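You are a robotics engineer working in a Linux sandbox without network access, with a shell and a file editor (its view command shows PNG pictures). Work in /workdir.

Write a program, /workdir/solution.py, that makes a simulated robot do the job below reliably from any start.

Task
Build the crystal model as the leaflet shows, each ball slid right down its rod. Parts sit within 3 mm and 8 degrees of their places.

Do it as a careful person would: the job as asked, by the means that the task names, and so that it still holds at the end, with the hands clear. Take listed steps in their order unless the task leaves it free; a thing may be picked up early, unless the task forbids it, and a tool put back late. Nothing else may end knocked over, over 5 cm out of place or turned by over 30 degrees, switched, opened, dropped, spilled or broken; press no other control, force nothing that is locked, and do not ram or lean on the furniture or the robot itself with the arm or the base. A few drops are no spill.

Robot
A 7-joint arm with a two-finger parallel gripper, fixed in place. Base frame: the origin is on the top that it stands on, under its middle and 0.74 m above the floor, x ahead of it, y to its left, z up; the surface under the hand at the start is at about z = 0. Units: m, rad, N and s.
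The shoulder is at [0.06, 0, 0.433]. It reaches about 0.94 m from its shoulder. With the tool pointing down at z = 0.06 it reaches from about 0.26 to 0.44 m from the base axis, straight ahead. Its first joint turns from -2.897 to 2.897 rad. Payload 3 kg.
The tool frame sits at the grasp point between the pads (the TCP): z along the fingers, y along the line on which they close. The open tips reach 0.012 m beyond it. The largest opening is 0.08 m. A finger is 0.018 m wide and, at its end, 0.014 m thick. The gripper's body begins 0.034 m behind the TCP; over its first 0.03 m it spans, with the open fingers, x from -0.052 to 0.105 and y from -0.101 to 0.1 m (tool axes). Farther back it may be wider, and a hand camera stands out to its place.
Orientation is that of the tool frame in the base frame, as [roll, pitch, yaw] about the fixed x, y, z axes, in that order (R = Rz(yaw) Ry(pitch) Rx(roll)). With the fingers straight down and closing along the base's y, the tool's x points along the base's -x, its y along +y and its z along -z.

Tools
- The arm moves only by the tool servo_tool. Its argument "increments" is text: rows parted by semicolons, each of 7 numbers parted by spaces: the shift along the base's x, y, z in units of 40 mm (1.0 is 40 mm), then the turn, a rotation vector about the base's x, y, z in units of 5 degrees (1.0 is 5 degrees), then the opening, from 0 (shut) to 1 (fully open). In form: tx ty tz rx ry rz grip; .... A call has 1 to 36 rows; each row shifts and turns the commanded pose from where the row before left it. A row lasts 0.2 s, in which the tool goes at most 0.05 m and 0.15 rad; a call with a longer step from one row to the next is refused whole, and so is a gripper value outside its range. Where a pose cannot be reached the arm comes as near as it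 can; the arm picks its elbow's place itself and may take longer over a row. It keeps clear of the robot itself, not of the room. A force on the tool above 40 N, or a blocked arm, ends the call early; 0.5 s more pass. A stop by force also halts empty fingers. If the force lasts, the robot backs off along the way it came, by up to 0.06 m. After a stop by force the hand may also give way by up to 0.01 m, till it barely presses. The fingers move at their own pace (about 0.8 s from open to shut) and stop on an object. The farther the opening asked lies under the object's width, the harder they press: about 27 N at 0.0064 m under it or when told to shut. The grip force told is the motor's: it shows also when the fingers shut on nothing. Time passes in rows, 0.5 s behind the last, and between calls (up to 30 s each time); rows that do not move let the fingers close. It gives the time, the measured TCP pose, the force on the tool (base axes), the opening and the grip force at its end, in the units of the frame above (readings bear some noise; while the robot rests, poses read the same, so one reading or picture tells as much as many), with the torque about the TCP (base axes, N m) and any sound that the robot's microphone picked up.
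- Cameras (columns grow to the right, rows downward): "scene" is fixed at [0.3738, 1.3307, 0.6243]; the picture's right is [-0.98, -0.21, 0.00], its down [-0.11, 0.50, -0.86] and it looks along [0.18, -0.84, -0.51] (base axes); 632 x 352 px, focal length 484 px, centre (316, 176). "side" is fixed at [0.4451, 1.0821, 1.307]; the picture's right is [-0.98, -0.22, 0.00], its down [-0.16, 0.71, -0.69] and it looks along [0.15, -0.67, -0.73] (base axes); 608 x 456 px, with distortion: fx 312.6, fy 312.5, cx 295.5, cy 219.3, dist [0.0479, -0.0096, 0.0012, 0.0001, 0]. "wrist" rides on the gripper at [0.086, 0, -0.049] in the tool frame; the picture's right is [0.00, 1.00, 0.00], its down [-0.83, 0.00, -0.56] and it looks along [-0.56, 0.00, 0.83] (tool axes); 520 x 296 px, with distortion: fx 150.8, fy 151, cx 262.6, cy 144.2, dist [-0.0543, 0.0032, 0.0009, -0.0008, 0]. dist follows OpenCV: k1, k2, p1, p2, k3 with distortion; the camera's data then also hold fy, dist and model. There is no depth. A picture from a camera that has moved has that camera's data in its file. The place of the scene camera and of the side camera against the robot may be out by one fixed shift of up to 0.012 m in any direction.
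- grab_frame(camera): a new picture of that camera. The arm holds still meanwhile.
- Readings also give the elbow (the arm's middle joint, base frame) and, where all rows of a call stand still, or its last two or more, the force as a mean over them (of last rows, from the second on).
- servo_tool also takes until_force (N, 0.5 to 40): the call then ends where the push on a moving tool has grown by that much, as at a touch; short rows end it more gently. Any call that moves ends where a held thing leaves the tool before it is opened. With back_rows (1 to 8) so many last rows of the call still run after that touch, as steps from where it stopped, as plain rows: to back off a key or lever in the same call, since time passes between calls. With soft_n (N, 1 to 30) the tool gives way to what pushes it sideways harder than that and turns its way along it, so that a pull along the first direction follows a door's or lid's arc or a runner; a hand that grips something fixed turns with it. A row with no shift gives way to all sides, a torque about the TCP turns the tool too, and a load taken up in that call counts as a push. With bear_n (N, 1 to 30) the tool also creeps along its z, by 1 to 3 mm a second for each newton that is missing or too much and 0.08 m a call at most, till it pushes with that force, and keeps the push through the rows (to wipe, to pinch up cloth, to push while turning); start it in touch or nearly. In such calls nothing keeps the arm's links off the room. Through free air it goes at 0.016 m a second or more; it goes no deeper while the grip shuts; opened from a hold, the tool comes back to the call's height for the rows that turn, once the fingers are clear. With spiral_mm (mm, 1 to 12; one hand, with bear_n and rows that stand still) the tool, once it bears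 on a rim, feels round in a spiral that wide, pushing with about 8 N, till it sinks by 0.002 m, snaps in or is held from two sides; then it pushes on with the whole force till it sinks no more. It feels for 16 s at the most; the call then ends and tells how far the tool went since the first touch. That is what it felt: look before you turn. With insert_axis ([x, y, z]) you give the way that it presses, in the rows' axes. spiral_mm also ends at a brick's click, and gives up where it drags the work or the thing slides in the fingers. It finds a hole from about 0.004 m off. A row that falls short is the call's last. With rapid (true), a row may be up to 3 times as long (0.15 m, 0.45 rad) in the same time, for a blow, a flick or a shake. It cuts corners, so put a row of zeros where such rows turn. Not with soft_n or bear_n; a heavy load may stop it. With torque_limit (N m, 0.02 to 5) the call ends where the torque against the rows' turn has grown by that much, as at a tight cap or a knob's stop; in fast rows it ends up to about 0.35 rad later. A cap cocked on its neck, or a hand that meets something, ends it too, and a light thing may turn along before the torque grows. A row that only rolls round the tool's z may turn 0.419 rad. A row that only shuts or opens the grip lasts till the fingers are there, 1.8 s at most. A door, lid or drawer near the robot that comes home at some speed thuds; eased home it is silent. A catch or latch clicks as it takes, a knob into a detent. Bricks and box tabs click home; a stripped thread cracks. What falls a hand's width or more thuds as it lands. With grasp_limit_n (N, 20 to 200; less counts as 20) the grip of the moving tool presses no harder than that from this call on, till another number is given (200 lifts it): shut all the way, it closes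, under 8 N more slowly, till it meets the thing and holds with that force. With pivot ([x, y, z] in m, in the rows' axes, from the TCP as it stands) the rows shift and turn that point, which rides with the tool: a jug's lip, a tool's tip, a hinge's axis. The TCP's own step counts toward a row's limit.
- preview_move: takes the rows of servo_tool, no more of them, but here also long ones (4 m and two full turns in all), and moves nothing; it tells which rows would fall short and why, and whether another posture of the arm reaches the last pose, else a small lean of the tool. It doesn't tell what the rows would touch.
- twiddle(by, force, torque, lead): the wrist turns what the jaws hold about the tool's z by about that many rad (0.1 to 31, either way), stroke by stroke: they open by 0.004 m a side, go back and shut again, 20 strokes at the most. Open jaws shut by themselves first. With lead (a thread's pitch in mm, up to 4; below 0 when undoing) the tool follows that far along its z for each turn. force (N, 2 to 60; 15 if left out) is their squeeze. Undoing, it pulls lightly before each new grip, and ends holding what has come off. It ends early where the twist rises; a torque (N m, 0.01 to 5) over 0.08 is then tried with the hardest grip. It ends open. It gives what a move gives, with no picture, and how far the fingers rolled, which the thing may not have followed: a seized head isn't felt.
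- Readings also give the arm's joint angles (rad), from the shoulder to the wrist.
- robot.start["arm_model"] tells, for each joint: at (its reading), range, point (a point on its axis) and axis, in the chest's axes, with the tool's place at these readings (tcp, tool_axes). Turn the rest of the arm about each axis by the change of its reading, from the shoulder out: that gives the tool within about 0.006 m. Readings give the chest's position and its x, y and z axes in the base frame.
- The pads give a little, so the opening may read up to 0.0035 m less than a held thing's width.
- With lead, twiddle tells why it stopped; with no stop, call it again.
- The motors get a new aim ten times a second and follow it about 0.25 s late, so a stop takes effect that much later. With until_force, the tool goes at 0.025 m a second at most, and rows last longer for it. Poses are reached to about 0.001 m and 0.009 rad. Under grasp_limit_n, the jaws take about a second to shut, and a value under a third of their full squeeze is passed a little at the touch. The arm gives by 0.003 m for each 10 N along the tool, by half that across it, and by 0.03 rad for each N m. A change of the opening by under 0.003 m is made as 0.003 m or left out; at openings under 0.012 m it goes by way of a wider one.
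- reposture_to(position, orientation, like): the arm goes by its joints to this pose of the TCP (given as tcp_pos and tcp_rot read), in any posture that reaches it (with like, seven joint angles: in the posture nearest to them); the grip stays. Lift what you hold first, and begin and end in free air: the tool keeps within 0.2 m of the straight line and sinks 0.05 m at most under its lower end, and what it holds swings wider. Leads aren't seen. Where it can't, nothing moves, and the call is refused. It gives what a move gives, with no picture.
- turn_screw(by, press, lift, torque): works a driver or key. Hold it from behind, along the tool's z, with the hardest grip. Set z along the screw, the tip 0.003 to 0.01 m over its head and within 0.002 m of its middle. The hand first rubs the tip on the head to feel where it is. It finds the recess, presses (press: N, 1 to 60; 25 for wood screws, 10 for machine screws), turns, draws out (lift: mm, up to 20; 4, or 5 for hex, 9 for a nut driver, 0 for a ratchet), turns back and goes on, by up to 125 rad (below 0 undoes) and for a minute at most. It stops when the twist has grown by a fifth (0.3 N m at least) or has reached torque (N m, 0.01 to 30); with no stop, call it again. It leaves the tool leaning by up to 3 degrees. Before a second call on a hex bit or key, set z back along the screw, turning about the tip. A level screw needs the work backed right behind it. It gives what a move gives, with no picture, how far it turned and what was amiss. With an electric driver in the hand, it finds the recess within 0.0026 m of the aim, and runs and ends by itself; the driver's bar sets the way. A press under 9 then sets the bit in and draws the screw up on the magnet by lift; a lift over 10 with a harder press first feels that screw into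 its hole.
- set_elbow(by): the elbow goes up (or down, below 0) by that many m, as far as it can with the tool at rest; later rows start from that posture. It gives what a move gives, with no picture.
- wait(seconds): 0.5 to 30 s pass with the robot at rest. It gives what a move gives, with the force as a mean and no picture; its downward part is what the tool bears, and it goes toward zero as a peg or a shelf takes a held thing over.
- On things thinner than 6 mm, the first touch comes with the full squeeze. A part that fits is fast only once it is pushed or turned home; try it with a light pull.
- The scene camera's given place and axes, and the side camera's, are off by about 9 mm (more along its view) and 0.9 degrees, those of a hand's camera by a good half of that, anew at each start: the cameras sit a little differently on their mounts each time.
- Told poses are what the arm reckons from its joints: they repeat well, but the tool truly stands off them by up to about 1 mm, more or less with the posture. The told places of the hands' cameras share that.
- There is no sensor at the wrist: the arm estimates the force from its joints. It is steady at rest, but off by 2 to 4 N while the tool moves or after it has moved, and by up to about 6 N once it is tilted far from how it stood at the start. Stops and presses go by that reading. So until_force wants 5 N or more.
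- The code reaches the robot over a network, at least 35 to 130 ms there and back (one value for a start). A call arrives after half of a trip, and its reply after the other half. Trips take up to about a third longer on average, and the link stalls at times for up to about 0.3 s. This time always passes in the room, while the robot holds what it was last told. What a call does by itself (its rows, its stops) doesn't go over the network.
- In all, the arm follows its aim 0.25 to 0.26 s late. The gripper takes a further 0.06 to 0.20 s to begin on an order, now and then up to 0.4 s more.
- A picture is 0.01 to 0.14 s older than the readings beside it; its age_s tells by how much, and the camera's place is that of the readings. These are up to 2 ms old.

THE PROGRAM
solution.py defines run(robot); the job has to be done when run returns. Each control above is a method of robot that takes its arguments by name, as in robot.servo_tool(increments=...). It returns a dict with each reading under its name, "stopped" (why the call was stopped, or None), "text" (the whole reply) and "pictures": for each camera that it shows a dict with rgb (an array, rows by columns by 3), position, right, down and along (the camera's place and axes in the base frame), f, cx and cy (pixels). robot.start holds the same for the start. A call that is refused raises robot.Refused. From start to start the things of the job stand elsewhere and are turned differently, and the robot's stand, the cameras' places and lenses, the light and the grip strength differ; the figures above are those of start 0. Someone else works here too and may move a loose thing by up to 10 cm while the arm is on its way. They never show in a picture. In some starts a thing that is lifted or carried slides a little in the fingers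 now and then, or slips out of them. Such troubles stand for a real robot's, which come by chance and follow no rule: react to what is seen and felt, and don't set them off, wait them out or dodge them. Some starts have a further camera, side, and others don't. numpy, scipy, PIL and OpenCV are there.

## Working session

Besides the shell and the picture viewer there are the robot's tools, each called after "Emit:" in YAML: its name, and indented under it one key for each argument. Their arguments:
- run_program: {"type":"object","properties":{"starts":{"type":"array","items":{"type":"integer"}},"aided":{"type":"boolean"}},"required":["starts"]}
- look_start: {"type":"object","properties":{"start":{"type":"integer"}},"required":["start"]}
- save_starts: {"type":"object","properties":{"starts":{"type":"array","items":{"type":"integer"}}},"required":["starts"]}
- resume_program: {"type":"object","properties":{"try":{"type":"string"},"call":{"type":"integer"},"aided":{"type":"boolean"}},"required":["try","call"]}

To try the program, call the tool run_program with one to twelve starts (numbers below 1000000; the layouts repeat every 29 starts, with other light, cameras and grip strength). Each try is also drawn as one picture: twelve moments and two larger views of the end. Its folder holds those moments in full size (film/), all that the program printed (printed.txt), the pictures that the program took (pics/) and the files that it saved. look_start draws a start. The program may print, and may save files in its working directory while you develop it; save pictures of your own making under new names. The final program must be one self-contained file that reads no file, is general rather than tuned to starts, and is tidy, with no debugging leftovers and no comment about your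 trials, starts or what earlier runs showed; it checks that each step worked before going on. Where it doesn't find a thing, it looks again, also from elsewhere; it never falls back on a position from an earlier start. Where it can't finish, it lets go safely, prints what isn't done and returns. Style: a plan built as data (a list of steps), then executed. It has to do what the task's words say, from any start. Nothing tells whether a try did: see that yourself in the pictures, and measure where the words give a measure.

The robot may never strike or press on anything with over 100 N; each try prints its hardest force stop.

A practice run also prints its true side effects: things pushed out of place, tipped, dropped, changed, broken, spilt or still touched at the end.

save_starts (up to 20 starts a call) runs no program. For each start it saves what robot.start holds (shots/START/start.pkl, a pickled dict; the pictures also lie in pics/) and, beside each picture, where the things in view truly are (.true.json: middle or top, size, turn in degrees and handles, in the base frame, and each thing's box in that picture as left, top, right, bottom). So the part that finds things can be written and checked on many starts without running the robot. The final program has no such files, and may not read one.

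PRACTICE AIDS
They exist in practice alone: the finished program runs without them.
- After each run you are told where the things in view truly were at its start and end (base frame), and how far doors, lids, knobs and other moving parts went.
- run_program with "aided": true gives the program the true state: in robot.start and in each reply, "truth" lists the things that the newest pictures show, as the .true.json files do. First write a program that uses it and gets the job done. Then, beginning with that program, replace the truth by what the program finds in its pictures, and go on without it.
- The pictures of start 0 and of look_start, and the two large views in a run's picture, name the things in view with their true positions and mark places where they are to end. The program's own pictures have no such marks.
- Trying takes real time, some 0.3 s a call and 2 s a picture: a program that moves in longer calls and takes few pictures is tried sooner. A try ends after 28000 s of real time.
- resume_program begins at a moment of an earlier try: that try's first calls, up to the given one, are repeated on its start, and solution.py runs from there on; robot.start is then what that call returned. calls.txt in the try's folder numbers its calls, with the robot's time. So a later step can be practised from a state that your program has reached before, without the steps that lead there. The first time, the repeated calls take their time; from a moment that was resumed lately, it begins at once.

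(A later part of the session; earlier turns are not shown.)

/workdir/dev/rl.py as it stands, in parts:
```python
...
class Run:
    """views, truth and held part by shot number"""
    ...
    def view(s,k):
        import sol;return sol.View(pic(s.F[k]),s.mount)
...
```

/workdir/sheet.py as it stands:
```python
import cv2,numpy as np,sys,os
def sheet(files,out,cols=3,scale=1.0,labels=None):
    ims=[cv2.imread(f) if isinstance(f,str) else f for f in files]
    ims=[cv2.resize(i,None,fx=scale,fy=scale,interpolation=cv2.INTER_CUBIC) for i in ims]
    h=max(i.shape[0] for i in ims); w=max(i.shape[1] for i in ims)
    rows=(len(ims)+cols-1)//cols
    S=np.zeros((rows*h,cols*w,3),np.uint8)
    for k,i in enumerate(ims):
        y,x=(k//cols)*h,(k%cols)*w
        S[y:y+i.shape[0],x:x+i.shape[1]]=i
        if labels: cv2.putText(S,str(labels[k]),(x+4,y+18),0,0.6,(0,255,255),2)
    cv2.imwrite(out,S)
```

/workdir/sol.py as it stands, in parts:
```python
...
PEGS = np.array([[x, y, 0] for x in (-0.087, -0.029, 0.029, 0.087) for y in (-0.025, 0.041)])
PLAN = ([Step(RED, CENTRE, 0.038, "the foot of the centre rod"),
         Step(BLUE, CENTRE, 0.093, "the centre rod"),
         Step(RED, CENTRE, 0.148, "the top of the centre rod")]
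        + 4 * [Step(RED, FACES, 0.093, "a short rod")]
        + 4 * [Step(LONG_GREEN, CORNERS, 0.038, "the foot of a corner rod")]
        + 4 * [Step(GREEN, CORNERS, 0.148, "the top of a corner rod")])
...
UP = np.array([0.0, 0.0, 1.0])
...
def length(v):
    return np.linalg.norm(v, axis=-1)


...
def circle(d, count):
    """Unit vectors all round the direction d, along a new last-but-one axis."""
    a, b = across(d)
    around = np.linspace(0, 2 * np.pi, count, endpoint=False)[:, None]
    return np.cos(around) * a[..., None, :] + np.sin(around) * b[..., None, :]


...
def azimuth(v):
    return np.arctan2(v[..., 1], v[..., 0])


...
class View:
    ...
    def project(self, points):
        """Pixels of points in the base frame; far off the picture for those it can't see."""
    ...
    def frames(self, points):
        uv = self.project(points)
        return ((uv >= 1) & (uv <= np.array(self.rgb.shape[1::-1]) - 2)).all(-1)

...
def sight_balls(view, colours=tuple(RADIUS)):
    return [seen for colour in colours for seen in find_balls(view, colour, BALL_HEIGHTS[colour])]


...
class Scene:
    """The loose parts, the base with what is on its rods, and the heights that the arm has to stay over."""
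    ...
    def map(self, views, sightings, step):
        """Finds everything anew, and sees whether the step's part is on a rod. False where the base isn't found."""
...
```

Emit:
run_program:
  starts: [122,123,124,126,128,131,132,134,135,136,137,138]
  aided: true

```text
start 122: the program ran to its end; ended at 556 s after 373 calls; force stops 0; side effects: none; picture: runs/022_start122/film.png
truly, at the start (base frame, m): crystal model base middle [0.673, 0.001, 0.088], turned -91.0 degrees; long-stemmed green ball middle [0.707, -0.35, 0.063], turned 92.0 degrees; plain green ball middle [0.775, -0.371, 0.025], turned -100.0 degrees; long-stemmed green ball middle [0.706, -0.292, 0.063], turned 92.0 degrees; plain green ball middle [0.771, -0.29, 0.025], turned 92.0 degrees; long-stemmed green ball middle [0.704, -0.234, 0.063], turned 92.0 degrees; plain green ball middle [0.77, -0.232, 0.025], turned 92.0 degrees; long-stemmed green ball middle [0.712, -0.151, 0.063], turned 157.0 degrees; plain green ball middle [0.768, -0.174, 0.025], turned 92.0 degrees; red ball middle [0.708, 0.16, 0.021], turned 95.0 degrees; red ball middle [0.699, 0.275, 0.021], turned 95.0 degrees; red ball middle [0.597, 0.326, 0.013], turned 57.0 degrees; red ball middle [0.774, 0.165, 0.021], turned 95.0 degrees; red ball middle [0.769, 0.223, 0.021], turned 95.0 degrees; red ball middle [0.764, 0.281, 0.021], turned 95.0 degrees; two-stemmed blue ball middle [0.703, 0.218, 0.05], turned 95.0 degrees
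truly, at the end (base frame, m): crystal model base middle [0.667, 0.026, 0.088], turned -104.0 degrees; long-stemmed green ball middle [0.6, -0.014, 0.076], turned 93.0 degrees; plain green ball middle [0.733, 0.065, 0.148], turned 173.0 degrees; long-stemmed green ball middle [0.733, 0.065, 0.076], turned -132.0 degrees; plain green ball middle [0.627, 0.093, 0.148], turned 102.0 degrees; long-stemmed green ball middle [0.627, 0.092, 0.076], turned 87.0 degrees; plain green ball middle [0.6, -0.015, 0.148], turned 79.0 degrees; long-stemmed green ball middle [0.707, -0.041, 0.076], turned 147.0 degrees; plain green ball middle [0.707, -0.04, 0.148], turned 134.0 degrees; red ball middle [0.68, 0.079, 0.093], turned -147.0 degrees; red ball middle [0.654, -0.027, 0.093], turned -143.0 degrees; red ball middle [0.72, 0.013, 0.093], turned 47.0 degrees; red ball middle [0.613, 0.039, 0.093], turned 27.0 degrees; red ball middle [0.667, 0.026, 0.147], turned 57.0 degrees; red ball middle [0.667, 0.026, 0.038], turned 74.0 degrees; two-stemmed blue ball middle [0.667, 0.026, 0.093], turned 73.0 degrees
Trouble: the base isn't where it was.
The model is built.

start 123: the program ran to its end; ended at 489 s after 334 calls; force stops 0; side effects: none; picture: runs/022_start123/film.png
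truly, at the start (base frame, m): crystal model base middle [0.454, 0.457, 0.088], turned 150.0 degrees; long-stemmed green ball middle [0.732, 0.252, 0.063], turned 138.0 degrees; plain green ball middle [0.776, 0.301, 0.025], turned 138.0 degrees; long-stemmed green ball middle [0.688, 0.29, 0.063], turned 138.0 degrees; plain green ball middle [0.732, 0.34, 0.025], turned 138.0 degrees; long-stemmed green ball middle [0.645, 0.329, 0.063], turned 138.0 degrees; plain green ball middle [0.689, 0.378, 0.025], turned 138.0 degrees; long-stemmed green ball middle [0.602, 0.368, 0.063], turned 138.0 degrees; plain green ball middle [0.646, 0.417, 0.025], turned 138.0 degrees; red ball middle [0.387, 0.617, 0.021], turned 135.0 degrees; red ball middle [0.304, 0.699, 0.021], turned 135.0 degrees; red ball middle [0.201, 0.627, 0.013], turned 57.0 degrees; red ball middle [0.433, 0.664, 0.021], turned 135.0 degrees; red ball middle [0.392, 0.705, 0.021], turned 135.0 degrees; red ball middle [0.351, 0.746, 0.021], turned 135.0 degrees; two-stemmed blue ball middle [0.346, 0.658, 0.05], turned 135.0 degrees
truly, at the end (base frame, m): crystal model base middle [0.454, 0.457, 0.088], turned 150.0 degrees; long-stemmed green ball middle [0.474, 0.382, 0.076], turned 157.0 degrees; plain green ball middle [0.379, 0.437, 0.148], turned 132.0 degrees; long-stemmed green ball middle [0.529, 0.477, 0.076], turned -153.0 degrees; plain green ball middle [0.435, 0.533, 0.148], turned 93.0 degrees; long-stemmed green ball middle [0.434, 0.533, 0.076], turned -65.0 degrees; plain green ball middle [0.474, 0.382, 0.148], turned 140.0 degrees; long-stemmed green ball middle [0.379, 0.438, 0.076], turned 167.0 degrees; plain green ball middle [0.529, 0.477, 0.148], turned -154.0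 degrees; red ball middle [0.427, 0.41, 0.093], turned 150.0 degrees; red ball middle [0.407, 0.485, 0.093], turned 60.0 degrees; red ball middle [0.502, 0.43, 0.093], turned 69.0 degrees; red ball middle [0.454, 0.457, 0.038], turned 125.0 degrees; red ball middle [0.481, 0.505, 0.093], turned 60.0 degrees; red ball middle [0.454, 0.457, 0.147], turned 99.0 degrees; two-stemmed blue ball middle [0.454, 0.457, 0.093], turned 126.0 degrees
The model is built.

start 124: the program ran to its end; ended at 737 s after 485 calls; force stops 0; side effects: none; picture: runs/022_start124/film.png
truly, at the start (base frame, m): crystal model base middle [0.636, 0.098, 0.088], turned -19.0 degrees; long-stemmed green ball middle [0.711, -0.249, 0.063], turned 87.0 degrees; plain green ball middle [0.777, -0.252, 0.025], turned 87.0 degrees; long-stemmed green ball middle [0.714, -0.191, 0.063], turned 87.0 degrees; plain green ball middle [0.78, -0.194, 0.025], turned 87.0 degrees; long-stemmed green ball middle [0.717, -0.133, 0.063], turned 87.0 degrees; plain green ball middle [0.783, -0.136, 0.025], turned 87.0 degrees; long-stemmed green ball middle [0.72, -0.075, 0.063], turned 87.0 degrees; plain green ball middle [0.786, -0.078, 0.025], turned 87.0 degrees; red ball middle [0.719, 0.279, 0.021], turned 6.0 degrees; red ball middle [0.693, 0.381, 0.021], turned -70.0 degrees; red ball middle [0.713, 0.494, 0.013], turned -75.0 degrees; red ball middle [0.776, 0.263, 0.021], turned 90.0 degrees; red ball middle [0.776, 0.321, 0.021], turned 90.0 degrees; red ball middle [0.776, 0.379, 0.021], turned 90.0 degrees; two-stemmed blue ball middle [0.71, 0.321, 0.05], turned 90.0 degrees
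truly, at the end (base frame, m): crystal model base middle [0.636, 0.098, 0.088], turned -19.0 degrees; long-stemmed green ball middle [0.67, 0.028, 0.076], turned 121.0 degrees; plain green ball middle [0.706, 0.131, 0.148], turned -142.0 degrees; long-stemmed green ball middle [0.566, 0.065, 0.076], turned 98.0 degrees; plain green ball middle [0.566, 0.065, 0.148], turned 110.0 degrees; long-stemmed green ball middle [0.707, 0.131, 0.076], turned -157.0 degrees; plain green ball middle [0.67, 0.028, 0.148], turned 119.0 degrees; long-stemmed green ball middle [0.603, 0.169, 0.076], turned 106.0 degrees; plain green ball middle [0.603, 0.168, 0.148], turned -56.0 degrees; red ball middle [0.618, 0.047, 0.093], turned 31.0 degrees; red ball middle [0.655, 0.15, 0.093], turned -132.0 degrees; red ball middle [0.585, 0.116, 0.093], turned 86.0 degrees; red ball middle [0.637, 0.098, 0.038], turned 80.0 degrees; red ball middle [0.636, 0.098, 0.147], turned 22.0 degrees; red ball middle [0.688, 0.08, 0.093], turned 102.0 degrees; two-stemmed blue ball middle [0.636, 0.098, 0.093], turned 72.0 degrees
Trouble: the red ball has slipped out.
The model is built.

start 126: the program ran to its end; ended at 650 s after 414 calls; force stops 0; side effects: none; picture: runs/022_start126/film.png
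truly, at the start (base frame, m): crystal model base middle [0.673, 0.059, 0.088], turned -163.0 degrees; long-stemmed green ball middle [0.716, -0.298, 0.063], turned 91.0 degrees; plain green ball middle [0.782, -0.297, 0.025], turned 91.0 degrees; long-stemmed green ball middle [0.715, -0.24, 0.063], turned 91.0 degrees; plain green ball middle [0.781, -0.239, 0.025], turned 91.0 degrees; long-stemmed green ball middle [0.714, -0.182, 0.063], turned 91.0 degrees; plain green ball middle [0.78, -0.181, 0.025], turned 91.0 degrees; long-stemmed green ball middle [0.713, -0.124, 0.063], turned 91.0 degrees; plain green ball middle [0.779, -0.123, 0.025], turned 91.0 degrees; red ball middle [0.71, 0.213, 0.021], turned 90.0 degrees; red ball middle [0.602, 0.359, 0.013], turned -165.0 degrees; red ball middle [0.636, 0.433, 0.013], turned 59.0 degrees; red ball middle [0.776, 0.213, 0.021], turned 90.0 degrees; red ball middle [0.776, 0.271, 0.021], turned 90.0 degrees; red ball middle [0.757, 0.339, 0.021], turned -49.0 degrees; two-stemmed blue ball middle [0.71, 0.271, 0.05], turned 90.0 degrees
truly, at the end (base frame, m): crystal model base middle [0.673, 0.059, 0.088], turned -163.0 degrees; long-stemmed green ball middle [0.636, -0.01, 0.076], turned 119.0 degrees; plain green ball middle [0.603, 0.095, 0.148], turned 94.0 degrees; long-stemmed green ball middle [0.742, 0.022, 0.076], turned 161.0 degrees; plain green ball middle [0.636, -0.01, 0.148], turned 100.0 degrees; long-stemmed green ball middle [0.604, 0.096, 0.076], turned 171.0 degrees; plain green ball middle [0.742, 0.023, 0.148], turned 161.0 degrees; long-stemmed green ball middle [0.708, 0.129, 0.076], turned 111.0 degrees; plain green ball middle [0.709, 0.129, 0.148], turned -101.0 degrees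; red ball middle [0.69, 0.007, 0.093], turned 134.0 degrees; red ball middle [0.725, 0.076, 0.093], turned -147.0 degrees; red ball middle [0.62, 0.042, 0.093], turned 43.0 degrees; red ball middle [0.656, 0.112, 0.093], turned 65.0 degrees; red ball middle [0.672, 0.059, 0.038], turned 74.0 degrees; red ball middle [0.672, 0.059, 0.147], turned -92.0 degrees; two-stemmed blue ball middle [0.673, 0.059, 0.093], turned 77.0 degrees
Trouble: the red ball isn't where it was.
The model is built.

start 128: the program ran to its end; ended at 666 s after 419 calls; force stops 0; side effects: none; picture: runs/022_start128/film.png
truly, at the start (base frame, m): crystal model base middle [0.701, 0.055, 0.088], turned 6.0 degrees; long-stemmed green ball middle [0.697, -0.305, 0.063], turned 88.0 degrees; plain green ball middle [0.763, -0.307, 0.025], turned 88.0 degrees; long-stemmed green ball middle [0.699, -0.247, 0.063], turned 88.0 degrees; plain green ball middle [0.765, -0.25, 0.025], turned 88.0 degrees; long-stemmed green ball middle [0.702, -0.189, 0.063], turned 88.0 degrees; plain green ball middle [0.768, -0.192, 0.025], turned 88.0 degrees; long-stemmed green ball middle [0.704, -0.131, 0.063], turned 88.0 degrees; plain green ball middle [0.77, -0.134, 0.025], turned 88.0 degrees; red ball middle [0.687, 0.221, 0.021], turned 117.0 degrees; red ball middle [0.71, 0.329, 0.021], turned 90.0 degrees; red ball middle [0.743, 0.45, 0.013], turned -83.0 degrees; red ball middle [0.776, 0.213, 0.021], turned 90.0 degrees; red ball middle [0.776, 0.271, 0.021], turned 90.0 degrees; red ball middle [0.776, 0.329, 0.021], turned 90.0 degrees; two-stemmed blue ball middle [0.71, 0.271, 0.05], turned 90.0 degrees
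truly, at the end (base frame, m): crystal model base middle [0.701, 0.055, 0.088], turned 6.0 degrees; long-stemmed green ball middle [0.653, -0.006, 0.076], turned 112.0 degrees; plain green ball middle [0.64, 0.104, 0.148], turned 125.0 degrees; long-stemmed green ball middle [0.761, 0.006, 0.076], turned 149.0 degrees; plain green ball middle [0.762, 0.006, 0.148], turned 151.0 degrees; long-stemmed green ball middle [0.639, 0.103, 0.076], turned 96.0 degrees; plain green ball middle [0.652, -0.007, 0.148], turned 100.0 degrees; long-stemmed green ball middle [0.749, 0.116, 0.076], turned 93.0 degrees; plain green ball middle [0.749, 0.116, 0.148], turned 20.0 degrees; red ball middle [0.695, 0.109, 0.093], turned -131.0 degrees; red ball middle [0.647, 0.048, 0.093], turned 55.0 degrees; red ball middle [0.707, 0.0, 0.093], turned -74.0 degrees; red ball middle [0.756, 0.061, 0.093], turned 140.0 degrees; red ball middle [0.701, 0.055, 0.038], turned 75.0 degrees; red ball middle [0.7, 0.055, 0.147], turned 55.0 degrees; two-stemmed blue ball middle [0.701, 0.055, 0.093], turned 76.0 degrees
Trouble: the plain green ball has slipped out.
The model is built.

start 131: the program ran to its end; ended at 624 s after 416 calls; force stops 0; side effects: none; picture: runs/022_start131/film.png
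truly, at the start (base frame, m): crystal model base middle [0.521, 0.391, 0.088], turned -135.0 degrees; long-stemmed green ball middle [0.821, 0.183, 0.063], turned 133.0 degrees; plain green ball middle [0.869, 0.229, 0.025], turned 133.0 degrees; long-stemmed green ball middle [0.781, 0.225, 0.063], turned 133.0 degrees; plain green ball middle [0.829, 0.271, 0.025], turned 133.0 degrees; long-stemmed green ball middle [0.742, 0.267, 0.063], turned 133.0 degrees; plain green ball middle [0.789, 0.313, 0.025], turned 133.0 degrees; long-stemmed green ball middle [0.681, 0.316, 0.063], turned 120.0 degrees; plain green ball middle [0.699, 0.381, 0.017], turned 128.0 degrees; red ball middle [0.457, 0.547, 0.021], turned 135.0 degrees; red ball middle [0.375, 0.629, 0.021], turned 135.0 degrees; red ball middle [0.255, 0.578, 0.013], turned -16.0 degrees; red ball middle [0.504, 0.593, 0.021], turned 135.0 degrees; red ball middle [0.463, 0.634, 0.021], turned 135.0 degrees; red ball middle [0.422, 0.675, 0.021], turned 135.0 degrees; two-stemmed blue ball middle [0.416, 0.588, 0.05], turned 135.0 degrees
truly, at the end (base frame, m): crystal model base middle [0.521, 0.391, 0.088], turned -135.0 degrees; long-stemmed green ball middle [0.52, 0.313, 0.076], turned 134.0 degrees; plain green ball middle [0.599, 0.39, 0.148], turned 24.0 degrees; long-stemmed green ball middle [0.598, 0.391, 0.076], turned 25.0 degrees; plain green ball middle [0.442, 0.391, 0.148], turned 111.0 degrees; long-stemmed green ball middle [0.443, 0.391, 0.076], turned 174.0 degrees; plain green ball middle [0.521, 0.468, 0.148], turned 69.0 degrees; long-stemmed green ball middle [0.521, 0.468, 0.076], turned 124.0 degrees; plain green ball middle [0.52, 0.313, 0.148], turned 111.0 degrees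; red ball middle [0.482, 0.43, 0.093], turned 155.0 degrees; red ball middle [0.559, 0.43, 0.093], turned 55.0 degrees; red ball middle [0.56, 0.351, 0.093], turned -5.0 degrees; red ball middle [0.481, 0.352, 0.093], turned 133.0 degrees; red ball middle [0.521, 0.391, 0.038], turned 120.0 degrees; red ball middle [0.521, 0.391, 0.147], turned 123.0 degrees; two-stemmed blue ball middle [0.521, 0.391, 0.093], turned 121.0 degrees
Trouble: the fingers met something beside the plain green ball.
The model is built.

start 132: the program ran to its end; ended at 723 s after 468 calls; force stops 0; side effects: none; picture: runs/022_start132/film.png
truly, at the start (base frame, m): crystal model base middle [0.68, 0.168, 0.088], turned 84.0 degrees; long-stemmed green ball middle [0.709, -0.209, 0.063], turned 95.0 degrees; plain green ball middle [0.767, -0.228, 0.025], turned -92.0 degrees; long-stemmed green ball middle [0.704, -0.151, 0.063], turned 95.0 degrees; plain green ball middle [0.77, -0.146, 0.025], turned 95.0 degrees; long-stemmed green ball middle [0.699, -0.093, 0.063], turned 95.0 degrees; plain green ball middle [0.765, -0.088, 0.025], turned 95.0 degrees; long-stemmed green ball middle [0.694, -0.036, 0.063], turned 95.0 degrees; plain green ball middle [0.701, 0.029, 0.017], turned -23.0 degrees; red ball middle [0.71, 0.313, 0.021], turned 90.0 degrees; red ball middle [0.71, 0.429, 0.021], turned 90.0 degrees; red ball middle [0.643, 0.496, 0.013], turned -100.0 degrees; red ball middle [0.776, 0.313, 0.021], turned 90.0 degrees; red ball middle [0.776, 0.371, 0.021], turned 90.0 degrees; red ball middle [0.77, 0.454, 0.021], turned -45.0 degrees; two-stemmed blue ball middle [0.71, 0.371, 0.05], turned 90.0 degrees
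truly, at the end (base frame, m): crystal model base middle [0.68, 0.168, 0.088], turned 84.0 degrees; long-stemmed green ball middle [0.728, 0.107, 0.076], turned 144.0 degrees; plain green ball middle [0.618, 0.12, 0.148], turned -70.0 degrees; long-stemmed green ball middle [0.618, 0.12, 0.076], turned 111.0 degrees; plain green ball middle [0.741, 0.217, 0.148], turned -145.0 degrees; long-stemmed green ball middle [0.74, 0.217, 0.076], turned -175.0 degrees; plain green ball middle [0.728, 0.108, 0.148], turned 142.0 degrees; long-stemmed green ball middle [0.631, 0.229, 0.076], turned -66.0 degrees; plain green ball middle [0.631, 0.229, 0.148], turned 140.0 degrees; red ball middle [0.685, 0.223, 0.093], turned 77.0 degrees; red ball middle [0.679, 0.169, 0.147], turned 65.0 degrees; red ball middle [0.734, 0.162, 0.093], turned -82.0 degrees; red ball middle [0.68, 0.168, 0.038], turned 89.0 degrees; red ball middle [0.625, 0.174, 0.093], turned 6.0 degrees; red ball middle [0.674, 0.114, 0.093], turned 149.0 degrees; two-stemmed blue ball middle [0.68, 0.168, 0.093], turned 75.0 degrees
Trouble: the way across was blocked.
Trouble: the hand has no clear way to the rod.
The model is built.

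start 134: the program ran to its end; ended at 710 s after 472 calls; force stops 0; side effects: none; picture: runs/022_start134/film.png
truly, at the start (base frame, m): crystal model base middle [0.719, 0.056, 0.088], turned 68.0 degrees; long-stemmed green ball middle [0.716, -0.304, 0.063], turned 90.0 degrees; plain green ball middle [0.782, -0.304, 0.025], turned 90.0 degrees; long-stemmed green ball middle [0.716, -0.246, 0.063], turned 90.0 degrees; plain green ball middle [0.782, -0.246, 0.025], turned 90.0 degrees; long-stemmed green ball middle [0.717, -0.188, 0.063], turned 90.0 degrees; plain green ball middle [0.783, -0.188, 0.025], turned 90.0 degrees; long-stemmed green ball middle [0.717, -0.13, 0.063], turned 90.0 degrees; plain green ball middle [0.783, -0.13, 0.025], turned 90.0 degrees; red ball middle [0.71, 0.213, 0.021], turned 90.0 degrees; red ball middle [0.71, 0.329, 0.021], turned 90.0 degrees; red ball middle [0.59, 0.391, 0.013], turned -79.0 degrees; red ball middle [0.776, 0.213, 0.021], turned 90.0 degrees; red ball middle [0.776, 0.271, 0.021], turned 90.0 degrees; red ball middle [0.776, 0.329, 0.021], turned 90.0 degrees; two-stemmed blue ball middle [0.71, 0.271, 0.05], turned 90.0 degrees
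truly, at the end (base frame, m): crystal model base middle [0.719, 0.056, 0.088], turned 68.0 degrees; long-stemmed green ball middle [0.748, -0.016, 0.076], turned 124.0 degrees; plain green ball middle [0.688, 0.128, 0.148], turned 113.0 degrees; long-stemmed green ball middle [0.647, 0.026, 0.076], turned 106.0 degrees; plain green ball middle [0.647, 0.026, 0.148], turned 121.0 degrees; long-stemmed green ball middle [0.79, 0.086, 0.076], turned 150.0 degrees; plain green ball middle [0.749, -0.015, 0.148], turned 122.0 degrees; long-stemmed green ball middle [0.688, 0.128, 0.076], turned 131.0 degrees; plain green ball middle [0.791, 0.086, 0.148], turned 162.0 degrees; red ball middle [0.698, 0.006, 0.093], turned 107.0 degrees; red ball middle [0.74, 0.107, 0.093], turned 20.0 degrees; red ball middle [0.77, 0.035, 0.093], turned -115.0 degrees; red ball middle [0.668, 0.077, 0.093], turned 2.0 degrees; red ball middle [0.719, 0.056, 0.038], turned 75.0 degrees; red ball middle [0.719, 0.056, 0.147], turned 72.0 degrees; two-stemmed blue ball middle [0.719, 0.056, 0.093], turned 95.0 degrees
Trouble: the parts seem to have been moved.
Trouble: the parts seem to have been moved.
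The model is built.

start 135: the program ran to its end; ended at 728 s after 486 calls; force stops 0; side effects: none; picture: runs/022_start135/film.png
truly, at the start (base frame, m): crystal model base middle [0.514, 0.406, 0.088], turned -139.0 degrees; long-stemmed green ball middle [0.824, 0.165, 0.063], turned 129.0 degrees; plain green ball middle [0.875, 0.206, 0.025], turned 129.0 degrees; long-stemmed green ball middle [0.787, 0.21, 0.063], turned 129.0 degrees; plain green ball middle [0.839, 0.252, 0.025], turned 129.0 degrees; long-stemmed green ball middle [0.751, 0.255, 0.063], turned 129.0 degrees; plain green ball middle [0.802, 0.297, 0.025], turned 129.0 degrees; long-stemmed green ball middle [0.715, 0.301, 0.063], turned 129.0 degrees; plain green ball middle [0.766, 0.342, 0.025], turned 129.0 degrees; red ball middle [0.457, 0.547, 0.021], turned 135.0 degrees; red ball middle [0.375, 0.629, 0.021], turned 135.0 degrees; red ball middle [0.273, 0.617, 0.013], turned 34.0 degrees; red ball middle [0.504, 0.593, 0.021], turned 135.0 degrees; red ball middle [0.463, 0.634, 0.021], turned 135.0 degrees; red ball middle [0.422, 0.675, 0.021], turned 135.0 degrees; two-stemmed blue ball middle [0.416, 0.588, 0.05], turned 135.0 degrees
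truly, at the end (base frame, m): crystal model base middle [0.493, 0.415, 0.088], turned -151.0 degrees; long-stemmed green ball middle [0.472, 0.341, 0.076], turned 122.0 degrees; plain green ball middle [0.875, 0.206, 0.025], turned 129.0 degrees; long-stemmed green ball middle [0.568, 0.395, 0.076], turned 3.0 degrees; plain green ball middle [0.515, 0.49, 0.148], turned 45.0 degrees; long-stemmed green ball middle [0.419, 0.436, 0.076], turned 151.0 degrees; plain green ball middle [0.418, 0.436, 0.148], turned 114.0 degrees; long-stemmed green ball middle [0.515, 0.49, 0.076], turned 127.0 degrees; plain green ball middle [0.472, 0.341, 0.148], turned 134.0 degrees; red ball middle [0.52, 0.367, 0.093], turned 173.0 degrees; red ball middle [0.541, 0.442, 0.093], turned 33.0 degrees; red ball middle [0.445, 0.389, 0.093], turned 172.0 degrees; red ball middle [0.494, 0.415, 0.038], turned 121.0 degrees; red ball middle [0.466, 0.463, 0.093], turned 124.0 degrees; red ball middle [0.493, 0.416, 0.147], turned 115.0 degrees; two-stemmed blue ball middle [0.493, 0.415, 0.093], turned 107.0 degrees
Trouble: the base isn't where it was.
Trouble: the fingers met something beside the plain green ball.
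Trouble: the hand has no room to take the part.
Trouble: the hand has no room to take the part.
Trouble: the hand has no room to take the part.
Stopped: the plain green ball couldn't be put on the top of a corner rod. Not done: 1 x plain green ball on the top of a corner rod

start 136: the program ran to its end; ended at 766 s after 476 calls; force stops 0; side effects: none; picture: runs/022_start136/film.png
truly, at the start (base frame, m): crystal model base middle [0.693, 0.004, 0.088], turned 89.0 degrees; long-stemmed green ball middle [0.707, -0.346, 0.063], turned 97.0 degrees; plain green ball middle [0.773, -0.338, 0.025], turned 97.0 degrees; long-stemmed green ball middle [0.701, -0.288, 0.063], turned 97.0 degrees; plain green ball middle [0.766, -0.28, 0.025], turned 97.0 degrees; long-stemmed green ball middle [0.694, -0.23, 0.063], turned 97.0 degrees; plain green ball middle [0.76, -0.223, 0.025], turned 97.0 degrees; long-stemmed green ball middle [0.687, -0.173, 0.063], turned 97.0 degrees; plain green ball middle [0.753, -0.165, 0.025], turned 97.0 degrees; red ball middle [0.71, 0.163, 0.021], turned 90.0 degrees; red ball middle [0.71, 0.279, 0.021], turned 90.0 degrees; red ball middle [0.725, 0.411, 0.013], turned 31.0 degrees; red ball middle [0.762, 0.123, 0.014], turned -21.0 degrees; red ball middle [0.776, 0.221, 0.021], turned 90.0 degrees; red ball middle [0.776, 0.279, 0.021], turned 90.0 degrees; two-stemmed blue ball middle [0.71, 0.221, 0.05], turned 90.0 degrees
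truly, at the end (base frame, m): crystal model base middle [0.693, 0.004, 0.088], turned 89.0 degrees; long-stemmed green ball middle [0.636, -0.05, 0.076], turned 116.0 degrees; plain green ball middle [0.748, 0.058, 0.148], turned 23.0 degrees; long-stemmed green ball middle [0.747, -0.052, 0.076], turned 156.0 degrees; plain green ball middle [0.638, 0.06, 0.148], turned 135.0 degrees; long-stemmed green ball middle [0.638, 0.06, 0.076], turned 107.0 degrees; plain green ball middle [0.636, -0.051, 0.148], turned 105.0 degrees; long-stemmed green ball middle [0.748, 0.059, 0.076], turned 98.0 degrees; plain green ball middle [0.747, -0.052, 0.148], turned 151.0 degrees; red ball middle [0.748, 0.003, 0.093], turned 133.0 degrees; red ball middle [0.638, 0.005, 0.093], turned 40.0 degrees; red ball middle [0.691, -0.051, 0.093], turned 18.0 degrees; red ball middle [0.694, 0.058, 0.093], turned 4.0 degrees; red ball middle [0.693, 0.004, 0.147], turned 46.0 degrees; red ball middle [0.693, 0.004, 0.038], turned 58.0 degrees; two-stemmed blue ball middle [0.693, 0.004, 0.093], turned -29.0 degrees
The model is built.

start 137: the program ran to its end; ended at 500 s after 335 calls; force stops 0; side effects: none; picture: runs/022_start137/film.png
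truly, at the start (base frame, m): crystal model base middle [0.706, 0.065, 0.088], turned 76.0 degrees; long-stemmed green ball middle [0.72, -0.3, 0.063], turned 98.0 degrees; plain green ball middle [0.785, -0.29, 0.025], turned 98.0 degrees; long-stemmed green ball middle [0.711, -0.242, 0.063], turned 98.0 degrees; plain green ball middle [0.777, -0.233, 0.025], turned 98.0 degrees; long-stemmed green ball middle [0.703, -0.185, 0.063], turned 98.0 degrees; plain green ball middle [0.769, -0.175, 0.025], turned 98.0 degrees; long-stemmed green ball middle [0.695, -0.127, 0.063], turned 98.0 degrees; plain green ball middle [0.76, -0.118, 0.025], turned 98.0 degrees; red ball middle [0.686, 0.221, 0.021], turned -180.0 degrees; red ball middle [0.71, 0.329, 0.021], turned 90.0 degrees; red ball middle [0.653, 0.39, 0.013], turned -88.0 degrees; red ball middle [0.763, 0.202, 0.021], turned 67.0 degrees; red ball middle [0.776, 0.271, 0.021], turned 90.0 degrees; red ball middle [0.776, 0.329, 0.021], turned 90.0 degrees; two-stemmed blue ball middle [0.71, 0.271, 0.05], turned 90.0 degrees
truly, at the end (base frame, m): crystal model base middle [0.706, 0.065, 0.088], turned 76.0 degrees; long-stemmed green ball middle [0.746, -0.001, 0.076], turned 142.0 degrees; plain green ball middle [0.666, 0.131, 0.148], turned 110.0 degrees; long-stemmed green ball middle [0.64, 0.025, 0.076], turned 113.0 degrees; plain green ball middle [0.64, 0.024, 0.148], turned 106.0 degrees; long-stemmed green ball middle [0.666, 0.131, 0.076], turned -47.0 degrees; plain green ball middle [0.747, -0.002, 0.148], turned 136.0 degrees; long-stemmed green ball middle [0.773, 0.105, 0.076], turned 107.0 degrees; plain green ball middle [0.772, 0.105, 0.148], turned -167.0 degrees; red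 ball middle [0.719, 0.118, 0.093], turned -74.0 degrees; red ball middle [0.652, 0.077, 0.093], turned 34.0 degrees; red ball middle [0.693, 0.012, 0.093], turned -114.0 degrees; red ball middle [0.759, 0.052, 0.093], turned 70.0 degrees; red ball middle [0.706, 0.065, 0.038], turned 75.0 degrees; red ball middle [0.706, 0.065, 0.147], turned 74.0 degrees; two-stemmed blue ball middle [0.706, 0.065, 0.093], turned 77.0 degrees
The model is built.

start 138: the program ran to its end; ended at 509 s after 335 calls; force stops 0; side effects: none; picture: runs/022_start138/film.png
truly, at the start (base frame, m): crystal model base middle [0.72, 0.0, 0.088], turned 104.0 degrees; long-stemmed green ball middle [0.705, -0.357, 0.063], turned 86.0 degrees; plain green ball middle [0.77, -0.362, 0.025], turned 86.0 degrees; long-stemmed green ball middle [0.709, -0.299, 0.063], turned 86.0 degrees; plain green ball middle [0.775, -0.304, 0.025], turned 86.0 degrees; long-stemmed green ball middle [0.713, -0.241, 0.063], turned 86.0 degrees; plain green ball middle [0.779, -0.246, 0.025], turned 86.0 degrees; long-stemmed green ball middle [0.717, -0.183, 0.063], turned 86.0 degrees; plain green ball middle [0.783, -0.188, 0.025], turned 86.0 degrees; red ball middle [0.709, 0.172, 0.021], turned 57.0 degrees; red ball middle [0.704, 0.283, 0.021], turned 83.0 degrees; red ball middle [0.736, 0.345, 0.021], turned 41.0 degrees; red ball middle [0.756, 0.16, 0.021], turned 83.0 degrees; red ball middle [0.763, 0.218, 0.021], turned 83.0 degrees; red ball middle [0.77, 0.276, 0.021], turned 83.0 degrees; two-stemmed blue ball middle [0.697, 0.225, 0.05], turned 83.0 degrees
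truly, at the end (base frame, m): crystal model base middle [0.72, 0.0, 0.088], turned 104.0 degrees; long-stemmed green ball middle [0.681, -0.067, 0.076], turned 106.0 degrees; plain green ball middle [0.76, 0.067, 0.148], turned 12.0 degrees; long-stemmed green ball middle [0.787, -0.04, 0.076], turned 161.0 degrees; plain green ball middle [0.654, 0.04, 0.148], turned 104.0 degrees; long-stemmed green ball middle [0.654, 0.04, 0.076], turned 165.0 degrees; plain green ball middle [0.788, -0.04, 0.148], turned 161.0 degrees; long-stemmed green ball middle [0.76, 0.068, 0.076], turned 96.0 degrees; plain green ball middle [0.681, -0.066, 0.148], turned 93.0 degrees; red ball middle [0.707, 0.053, 0.093], turned 39.0 degrees; red ball middle [0.667, -0.013, 0.093], turned 47.0 degrees; red ball middle [0.72, 0.0, 0.147], turned 7.0 degrees; red ball middle [0.773, 0.013, 0.093], turned 109.0 degrees; red ball middle [0.734, -0.053, 0.093], turned -119.0 degrees; red ball middle [0.721, 0.0, 0.038], turned 58.0 degrees; two-stemmed blue ball middle [0.721, 0.0, 0.093], turned 68.0 degrees
The model is built.
```

```bash
cd /workdir; for s in 135 131 132; do echo "== $s"; grep -v -e '^   id' -e '^   support' -e '^   st ' -e '^   ss' -e '^   base' -e 'mouth' -e leaflet runs/022_start$s/notes.txt | grep -B6 -e TROUBLE | cut -c1-330 | grep -v '^--' | tail -32; done
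```

```text
== 135
    true err [-1.   1.  -1.3] tilt 0
    at [ 0.1461 -0.4395 -0.3176] 
    got 0.035 [0.2 0.3 0.8]
  rod 5 3.307
   route 6.000 0.228 off [-0.2927 -0.1054 -0.5335] joints [ 0.39  0.07 -0.51  0.02  0.38 -0.05 -0.21] t 9.100
   held [1.8525 0.0398 0.5222] moved [ 1.8464  0.4804 -1.1279] lean [0.2 0. ] true err [-0.9  0.2  0.1] tilt 1 # 99
TROUBLE the base isn't where it was None 0.035 502.200 # 99
  seat None (array([ 0.5892,  0.4208, -0.4002]), 0.7, 0.84375) true err [-1.2  0.2 -0.4] tilt 0 # 114
pick plain green ball [0.8751 0.2072 0.0232] r 0.841 room -0.619 tilt 30.000 t 565.200
shift plain green ball [0.8751 0.2072 0.0232] [0. 0. 1.] 0.000 -0.597 [0.2754 0.5228 0.    ] [44. 44.]
  low [-0.0498 -0.4807 -0.4175] 1.000 # 116
    true err [ 0.1  0.8 -2. ] tilt 0
    met [ 0.3066 -0.3855 10.3202] [-2.2  2.9  2.6]
TROUBLE the fingers met something beside the plain green ball stopped in row 5: the force on the tool changed by as much as was asked; the commanded pose now lies on the row's line, as far along as the tool got 0.046 585.900 # 116
survey [-0.0011 -0.0017  0.0014 -0.0064 -0.0037 -0.0035] [-0.0012  0.0002 -0.0003] p 2 # 127
pick plain green ball [0.8751 0.2072 0.0234] r 0.841 room -0.731 tilt 30.000 t 625.600
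shift plain green ball [0.8751 0.2072 0.0234] [0. 0. 1.] 0.000 -0.722 [0.5954 0.2988 0.    ] [44. 44.]
TROUBLE the hand has no room to take the part None 0.046 625.600 # 127
survey [-0.0011 -0.0017  0.0014 -0.0064 -0.0037 -0.0035] [-0.0012  0.0002 -0.0003] p 2 # 138
pick plain green ball [0.8749 0.2072 0.0237] r 0.841 room -0.644 tilt 30.000 t 678.100
TROUBLE the hand has no room to take the part None 0.046 678.100 # 138
survey [-0.0011 -0.0017  0.0014 -0.0064 -0.0037 -0.0035] [-0.0012  0.0002 -0.0004] p 2 # 149
pick plain green ball [0.875  0.2071 0.0237] r 0.841 room -0.683 tilt 30.000 t 728.300
shift plain green ball [0.875  0.2071 0.0237] [0. 0. 1.] 0.000 -0.665 [0.5954 0.2988 0.    ] [44. 44.]
TROUBLE the hand has no room to take the part None 0.046 728.300 # 149
== 131
  seat None (array([-0.0189, -0.4173,  0.5036]), 0.4, 0.875) true err [ 0.3  0.1 -0.4] tilt 0 # 96
pick plain green ball [0.8692 0.2276 0.0252] r 0.841 room -0.466 tilt 30.000 t 445.400
shift plain green ball [0.8692 0.2276 0.0252] [0. 0. 1.] 0.000 -0.299 [0.2991 0.5325 0.    ] [49. 49.]
  low [ 0.2276 -0.7573 -1.8049] 0.980 # 98
    true err [ 0.5 -1.1 -0.8] tilt 0
    met [-0.2198 -0.6548 13.5388] [ 2.8 -1.   0.5]
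TROUBLE the fingers met something beside the plain green ball stopped in row 5: the force on the tool changed by as much as was asked; the commanded pose now lies on the row's line, as far along as the tool got 0.046 467.000 # 98
== 132
  low [-1.0025 -1.3388 -1.9384] 1.000 # 46
    true err [ 0.5 -0.6 -0.7] tilt 0
    at [1.1454 0.99   3.3152] 
    got 0.028 [-3.2 -0.4 -2.7]
  rod 3 -0.073
   REFUSED [0.6116 0.4156 0.2551]
TROUBLE the way across was blocked None 0.028 222.000 # 46
survey [-0.0005  0.002  -0.0105  0.0067  0.0016 -0.0046] [ 0.0009 -0.0008 -0.0004] llllrpppp 2 # 57
  rod 3 -0.076
   route None None off [ 0.5125  0.1307 -0.2363] joints [-0.01 -0.    0.01  0.   -0.01 -0.01  0.  ] t 68.500
   put [0.579  0.3843 0.0138] [-0.1665 -0.0735  0.9833] true err [ -0.    0.3 -27.2] tilt 11 [ 0.6  0.4 -3.8] # 58
TROUBLE the hand has no clear way to the rod None 0.040 293.400 # 58
```

```bash
cd /workdir && for s in 126 134; do echo "== $s"; grep -v -e '^   id' -e '^   support' -e '^   st ' -e '^   ss' -e '^   base' -e 'mouth' -e leaflet runs/022_start$s/notes.txt | grep -B4 -A2 -e TROUBLE | cut -c1-230 | grep -v '^--' | tail -22; done; grep -h DROP runs/022_start*/notes.txt
```

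```text
== 126
   held [1.2187 0.3274 3.9149] moved [-0.0743 -0.0903  0.0116] lean [0.1 0.1] true err [-0.8  0.2  0.3] tilt 0 # 47
  seat None (array([-0.2978,  0.3637,  0.0467]), 0.4, 0.921875) true err [-0.3 -0.6 -0.8] tilt 0 # 48
pick red ball [0.6359 0.4325 0.0126] r 0.720 room -0.312 tilt 20.000 t 228.200
shift red ball [0.6359 0.4325 0.0126] [0. 0. 1.] 0.000 0.586 [0.5897 0.3746 0.    ] [-21. -21.]
TROUBLE the red ball isn't where it was None 0.040 246.900 # 50
survey [ 0.0003  0.0017 -0.0045  0.0085 -0.0118  0.0028] [ 0.0008 -0.0005 -0.0003] llllprppp 2 # 61
pick red ball [0.5637 0.4067 0.0133] r 0.647 room -0.193 tilt 20.000 t 288.700
== 134
   held [-17.54     0.252   69.4621] moved [-0.0572 -0.0472  0.0176] lean [-0.1  0.1] true err [ 1.2 -1.5  0.4] tilt 0 # 79
  seat None (array([-0.679 , -1.6581, -4.6939]), 0.7, 0.59375) true err [ 1.1 -0.9  0.9] tilt 0 # 80
pick long-stemmed green ball [ 0.7168 -0.2474  0.0248] r 0.702 room 3.182 tilt 15.000 t 433.100
   plate 13 1.448
TROUBLE the parts seem to have been moved None 0.027 435.800 # 81
survey [ 0.0007 -0.0062 -0.0058 -0.0015  0.0005 -0.0061] [ 0.0011  0.0004 -0.0003] llpppp 2 # 92
pick long-stemmed green ball [ 0.7169 -0.2475  0.0243] r 0.702 room 3.182 tilt 15.000 t 473.100
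   plate 13 1.454
TROUBLE the parts seem to have been moved None 0.027 489.200 # 93
survey [ 0.0007 -0.0062 -0.0058 -0.0015  0.0005 -0.0061] [ 0.0011  0.0004 -0.0003] llpppp 2 # 104
pick long-stemmed green ball [ 0.7169 -0.2473  0.0246] r 0.702 room 3.182 tilt 15.000 t 527.200
DROP red ball [0.6276 0.3642 0.0421] r 0.674 base 0.265
DROP plain green ball [ 0.6675 -0.0894  0.1229] r 0.614 base 0.148
```

```bash
cd /workdir && grep -v -e '^   id' -e '^   support' -e '^   st ' -e '^   ss' -e '^   base' -e 'mouth' -e leaflet runs/022_start131/notes.txt | grep -A14 -e TROUBLE | cut -c1-200 | tail -14; ls runs/022_start135; grep -n 'until_force' runs/022_start135/calls.txt | tail -3 | cut -c1-300; python3 dev/rl.py 22:135 /tmp/a.png 1.6 60,0,460,296 2 115 116 117 121
```

```text
survey [ 0.0052 -0.0012 -0.001  -0.0014 -0.0072 -0.0029] [-0.0002  0.0011 -0.0004] p 2 # 109
pick plain green ball [0.8688 0.2266 0.0252] r 0.840 room -0.484 tilt 30.000 t 506.900
shift plain green ball [0.8688 0.2266 0.0252] [0. 0. 1.] 0.000 -0.462 [0.3631 0.4685 0.    ] [44. 44.]
  low [ 0.1968 -0.1621 -0.4261] 1.000 # 111
    true err [ 0.1 -1.6  0. ] tilt 0
    at [-0.2483  0.2034 -0.8546] 
    got 0.034 [ 1.6 -0.5 -0.2]
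   route 7.700 0.210 off [ 0.2831  0.606  -1.706 ] joints [-0.05  0.01  0.06 -0.01 -0.05  0.03  0.02] t 11.800
   put [0.3633 0.4695 0.0162] [-0.0026  0.0031  1.    ] true err [  0.3   0.5 -24.8] tilt 0 [ 1.8 -1.1 -0.7] # 112
  inspect plain green ball [0.3635 0.469  0.0173] [0. 0. 1.] true err [0.5 0.  0.3] tilt 0 # 117
pick plain green ball [0.3635 0.469  0.0173] r 0.559 room 1.673 tilt 15.000 t 592.200
   plate 18 0.804
  low [-0.1365  1.0469 -1.4764] 1.000 # 119
    true err [ 0.4  0.6 -0.4] tilt 0
calls.txt
film
film.png
looks.pkl
notes.txt
pics
printed.txt
solution.py
```

View /tmp/a.png

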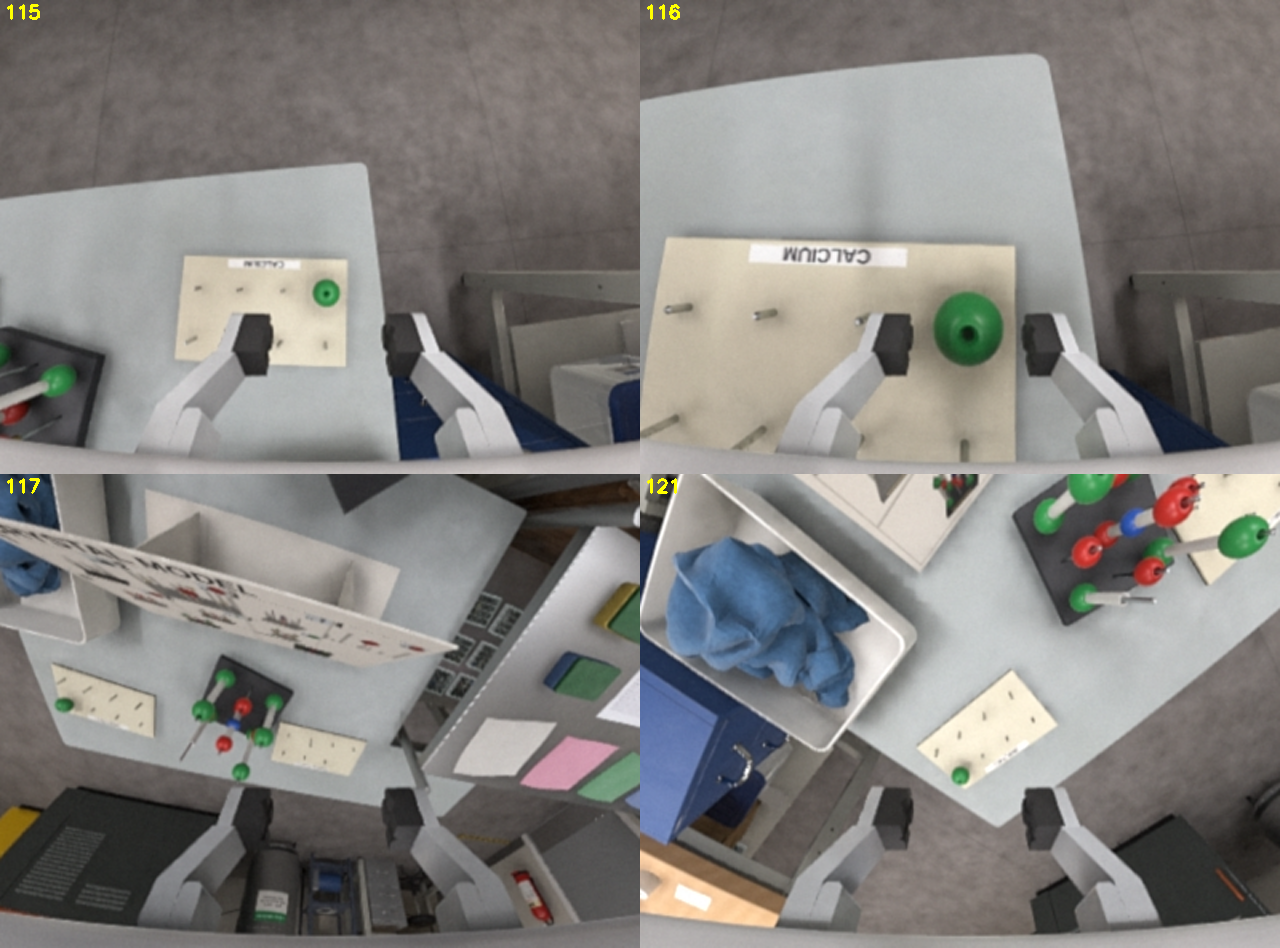

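```bash
cd /workdir && cat > /tmp/t.py <<'E'
import sys;sys.path.insert(0,'/workdir/dev')
from t_plan import *
import pickle
r=Run(22,135);views=[r.view(k) for k in range(117,128)]
si=[x for v in views for x in sight_balls(v)]
sc=Scene()
for k,st in enumerate(PLAN[:-1]):
    sc.stacks[st.rods[0] if len(st.rods)==1 else [x for x in st.rods if st not in sc.stacks[x]][0]].append(st)
print(sc.map(views,si,PLAN[0]),[(p.kind.name,p.centre) for p in sc.parts],[(m,np.degrees(azimuth(a[:,0]))) for m,a in sc.trays])
pickle.dump((sc,r.mount),open('/tmp/scene_135.pkl','wb'))
ims=[]
for k in (116,121,123,125,126,127):
    v=r.view(k);Z=5
    im=cv2.resize(cv2.imread(r.F[k]),None,fx=Z,fy=Z,interpolation=cv2.INTER_CUBIC)
    m,a=max(sc.trays,key=lambda t:v.frames(t[0]+PEGS@t[1].T).sum()-length(t[0]-v.place))
    P=m+PEGS@a.T
    for p in P:
        for z,c in ((0.008,(0,0,0)),(0.021,(0,0,255)),(0.03,(255,0,0)),(0.04,(255,0,255))):
            u=(v.project(p+z*UP)+0.5)*Z;cv2.circle(im,(int(u[0]),int(u[1])),2,c,-1)
    u=((v.project(m)+0.5)*Z).astype(int);x=np.clip(u[0]-400,0,im.shape[1]-800);y=np.clip(u[1]-300,0,im.shape[0]-600)
    ims.append(im[y:y+600,x:x+800])
sheet(ims[:4],'/tmp/a.png',2,1.0,[116,121,123,125])
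E
python3 /tmp/t.py
```

```text
True [('plain green ball', array([0.875, 0.207, 0.023]))] [(array([0.423, 0.634, 0.   ]), np.float64(135.0)), (array([0.795, 0.262, 0.   ]), np.float64(129.00000000000003))]
```

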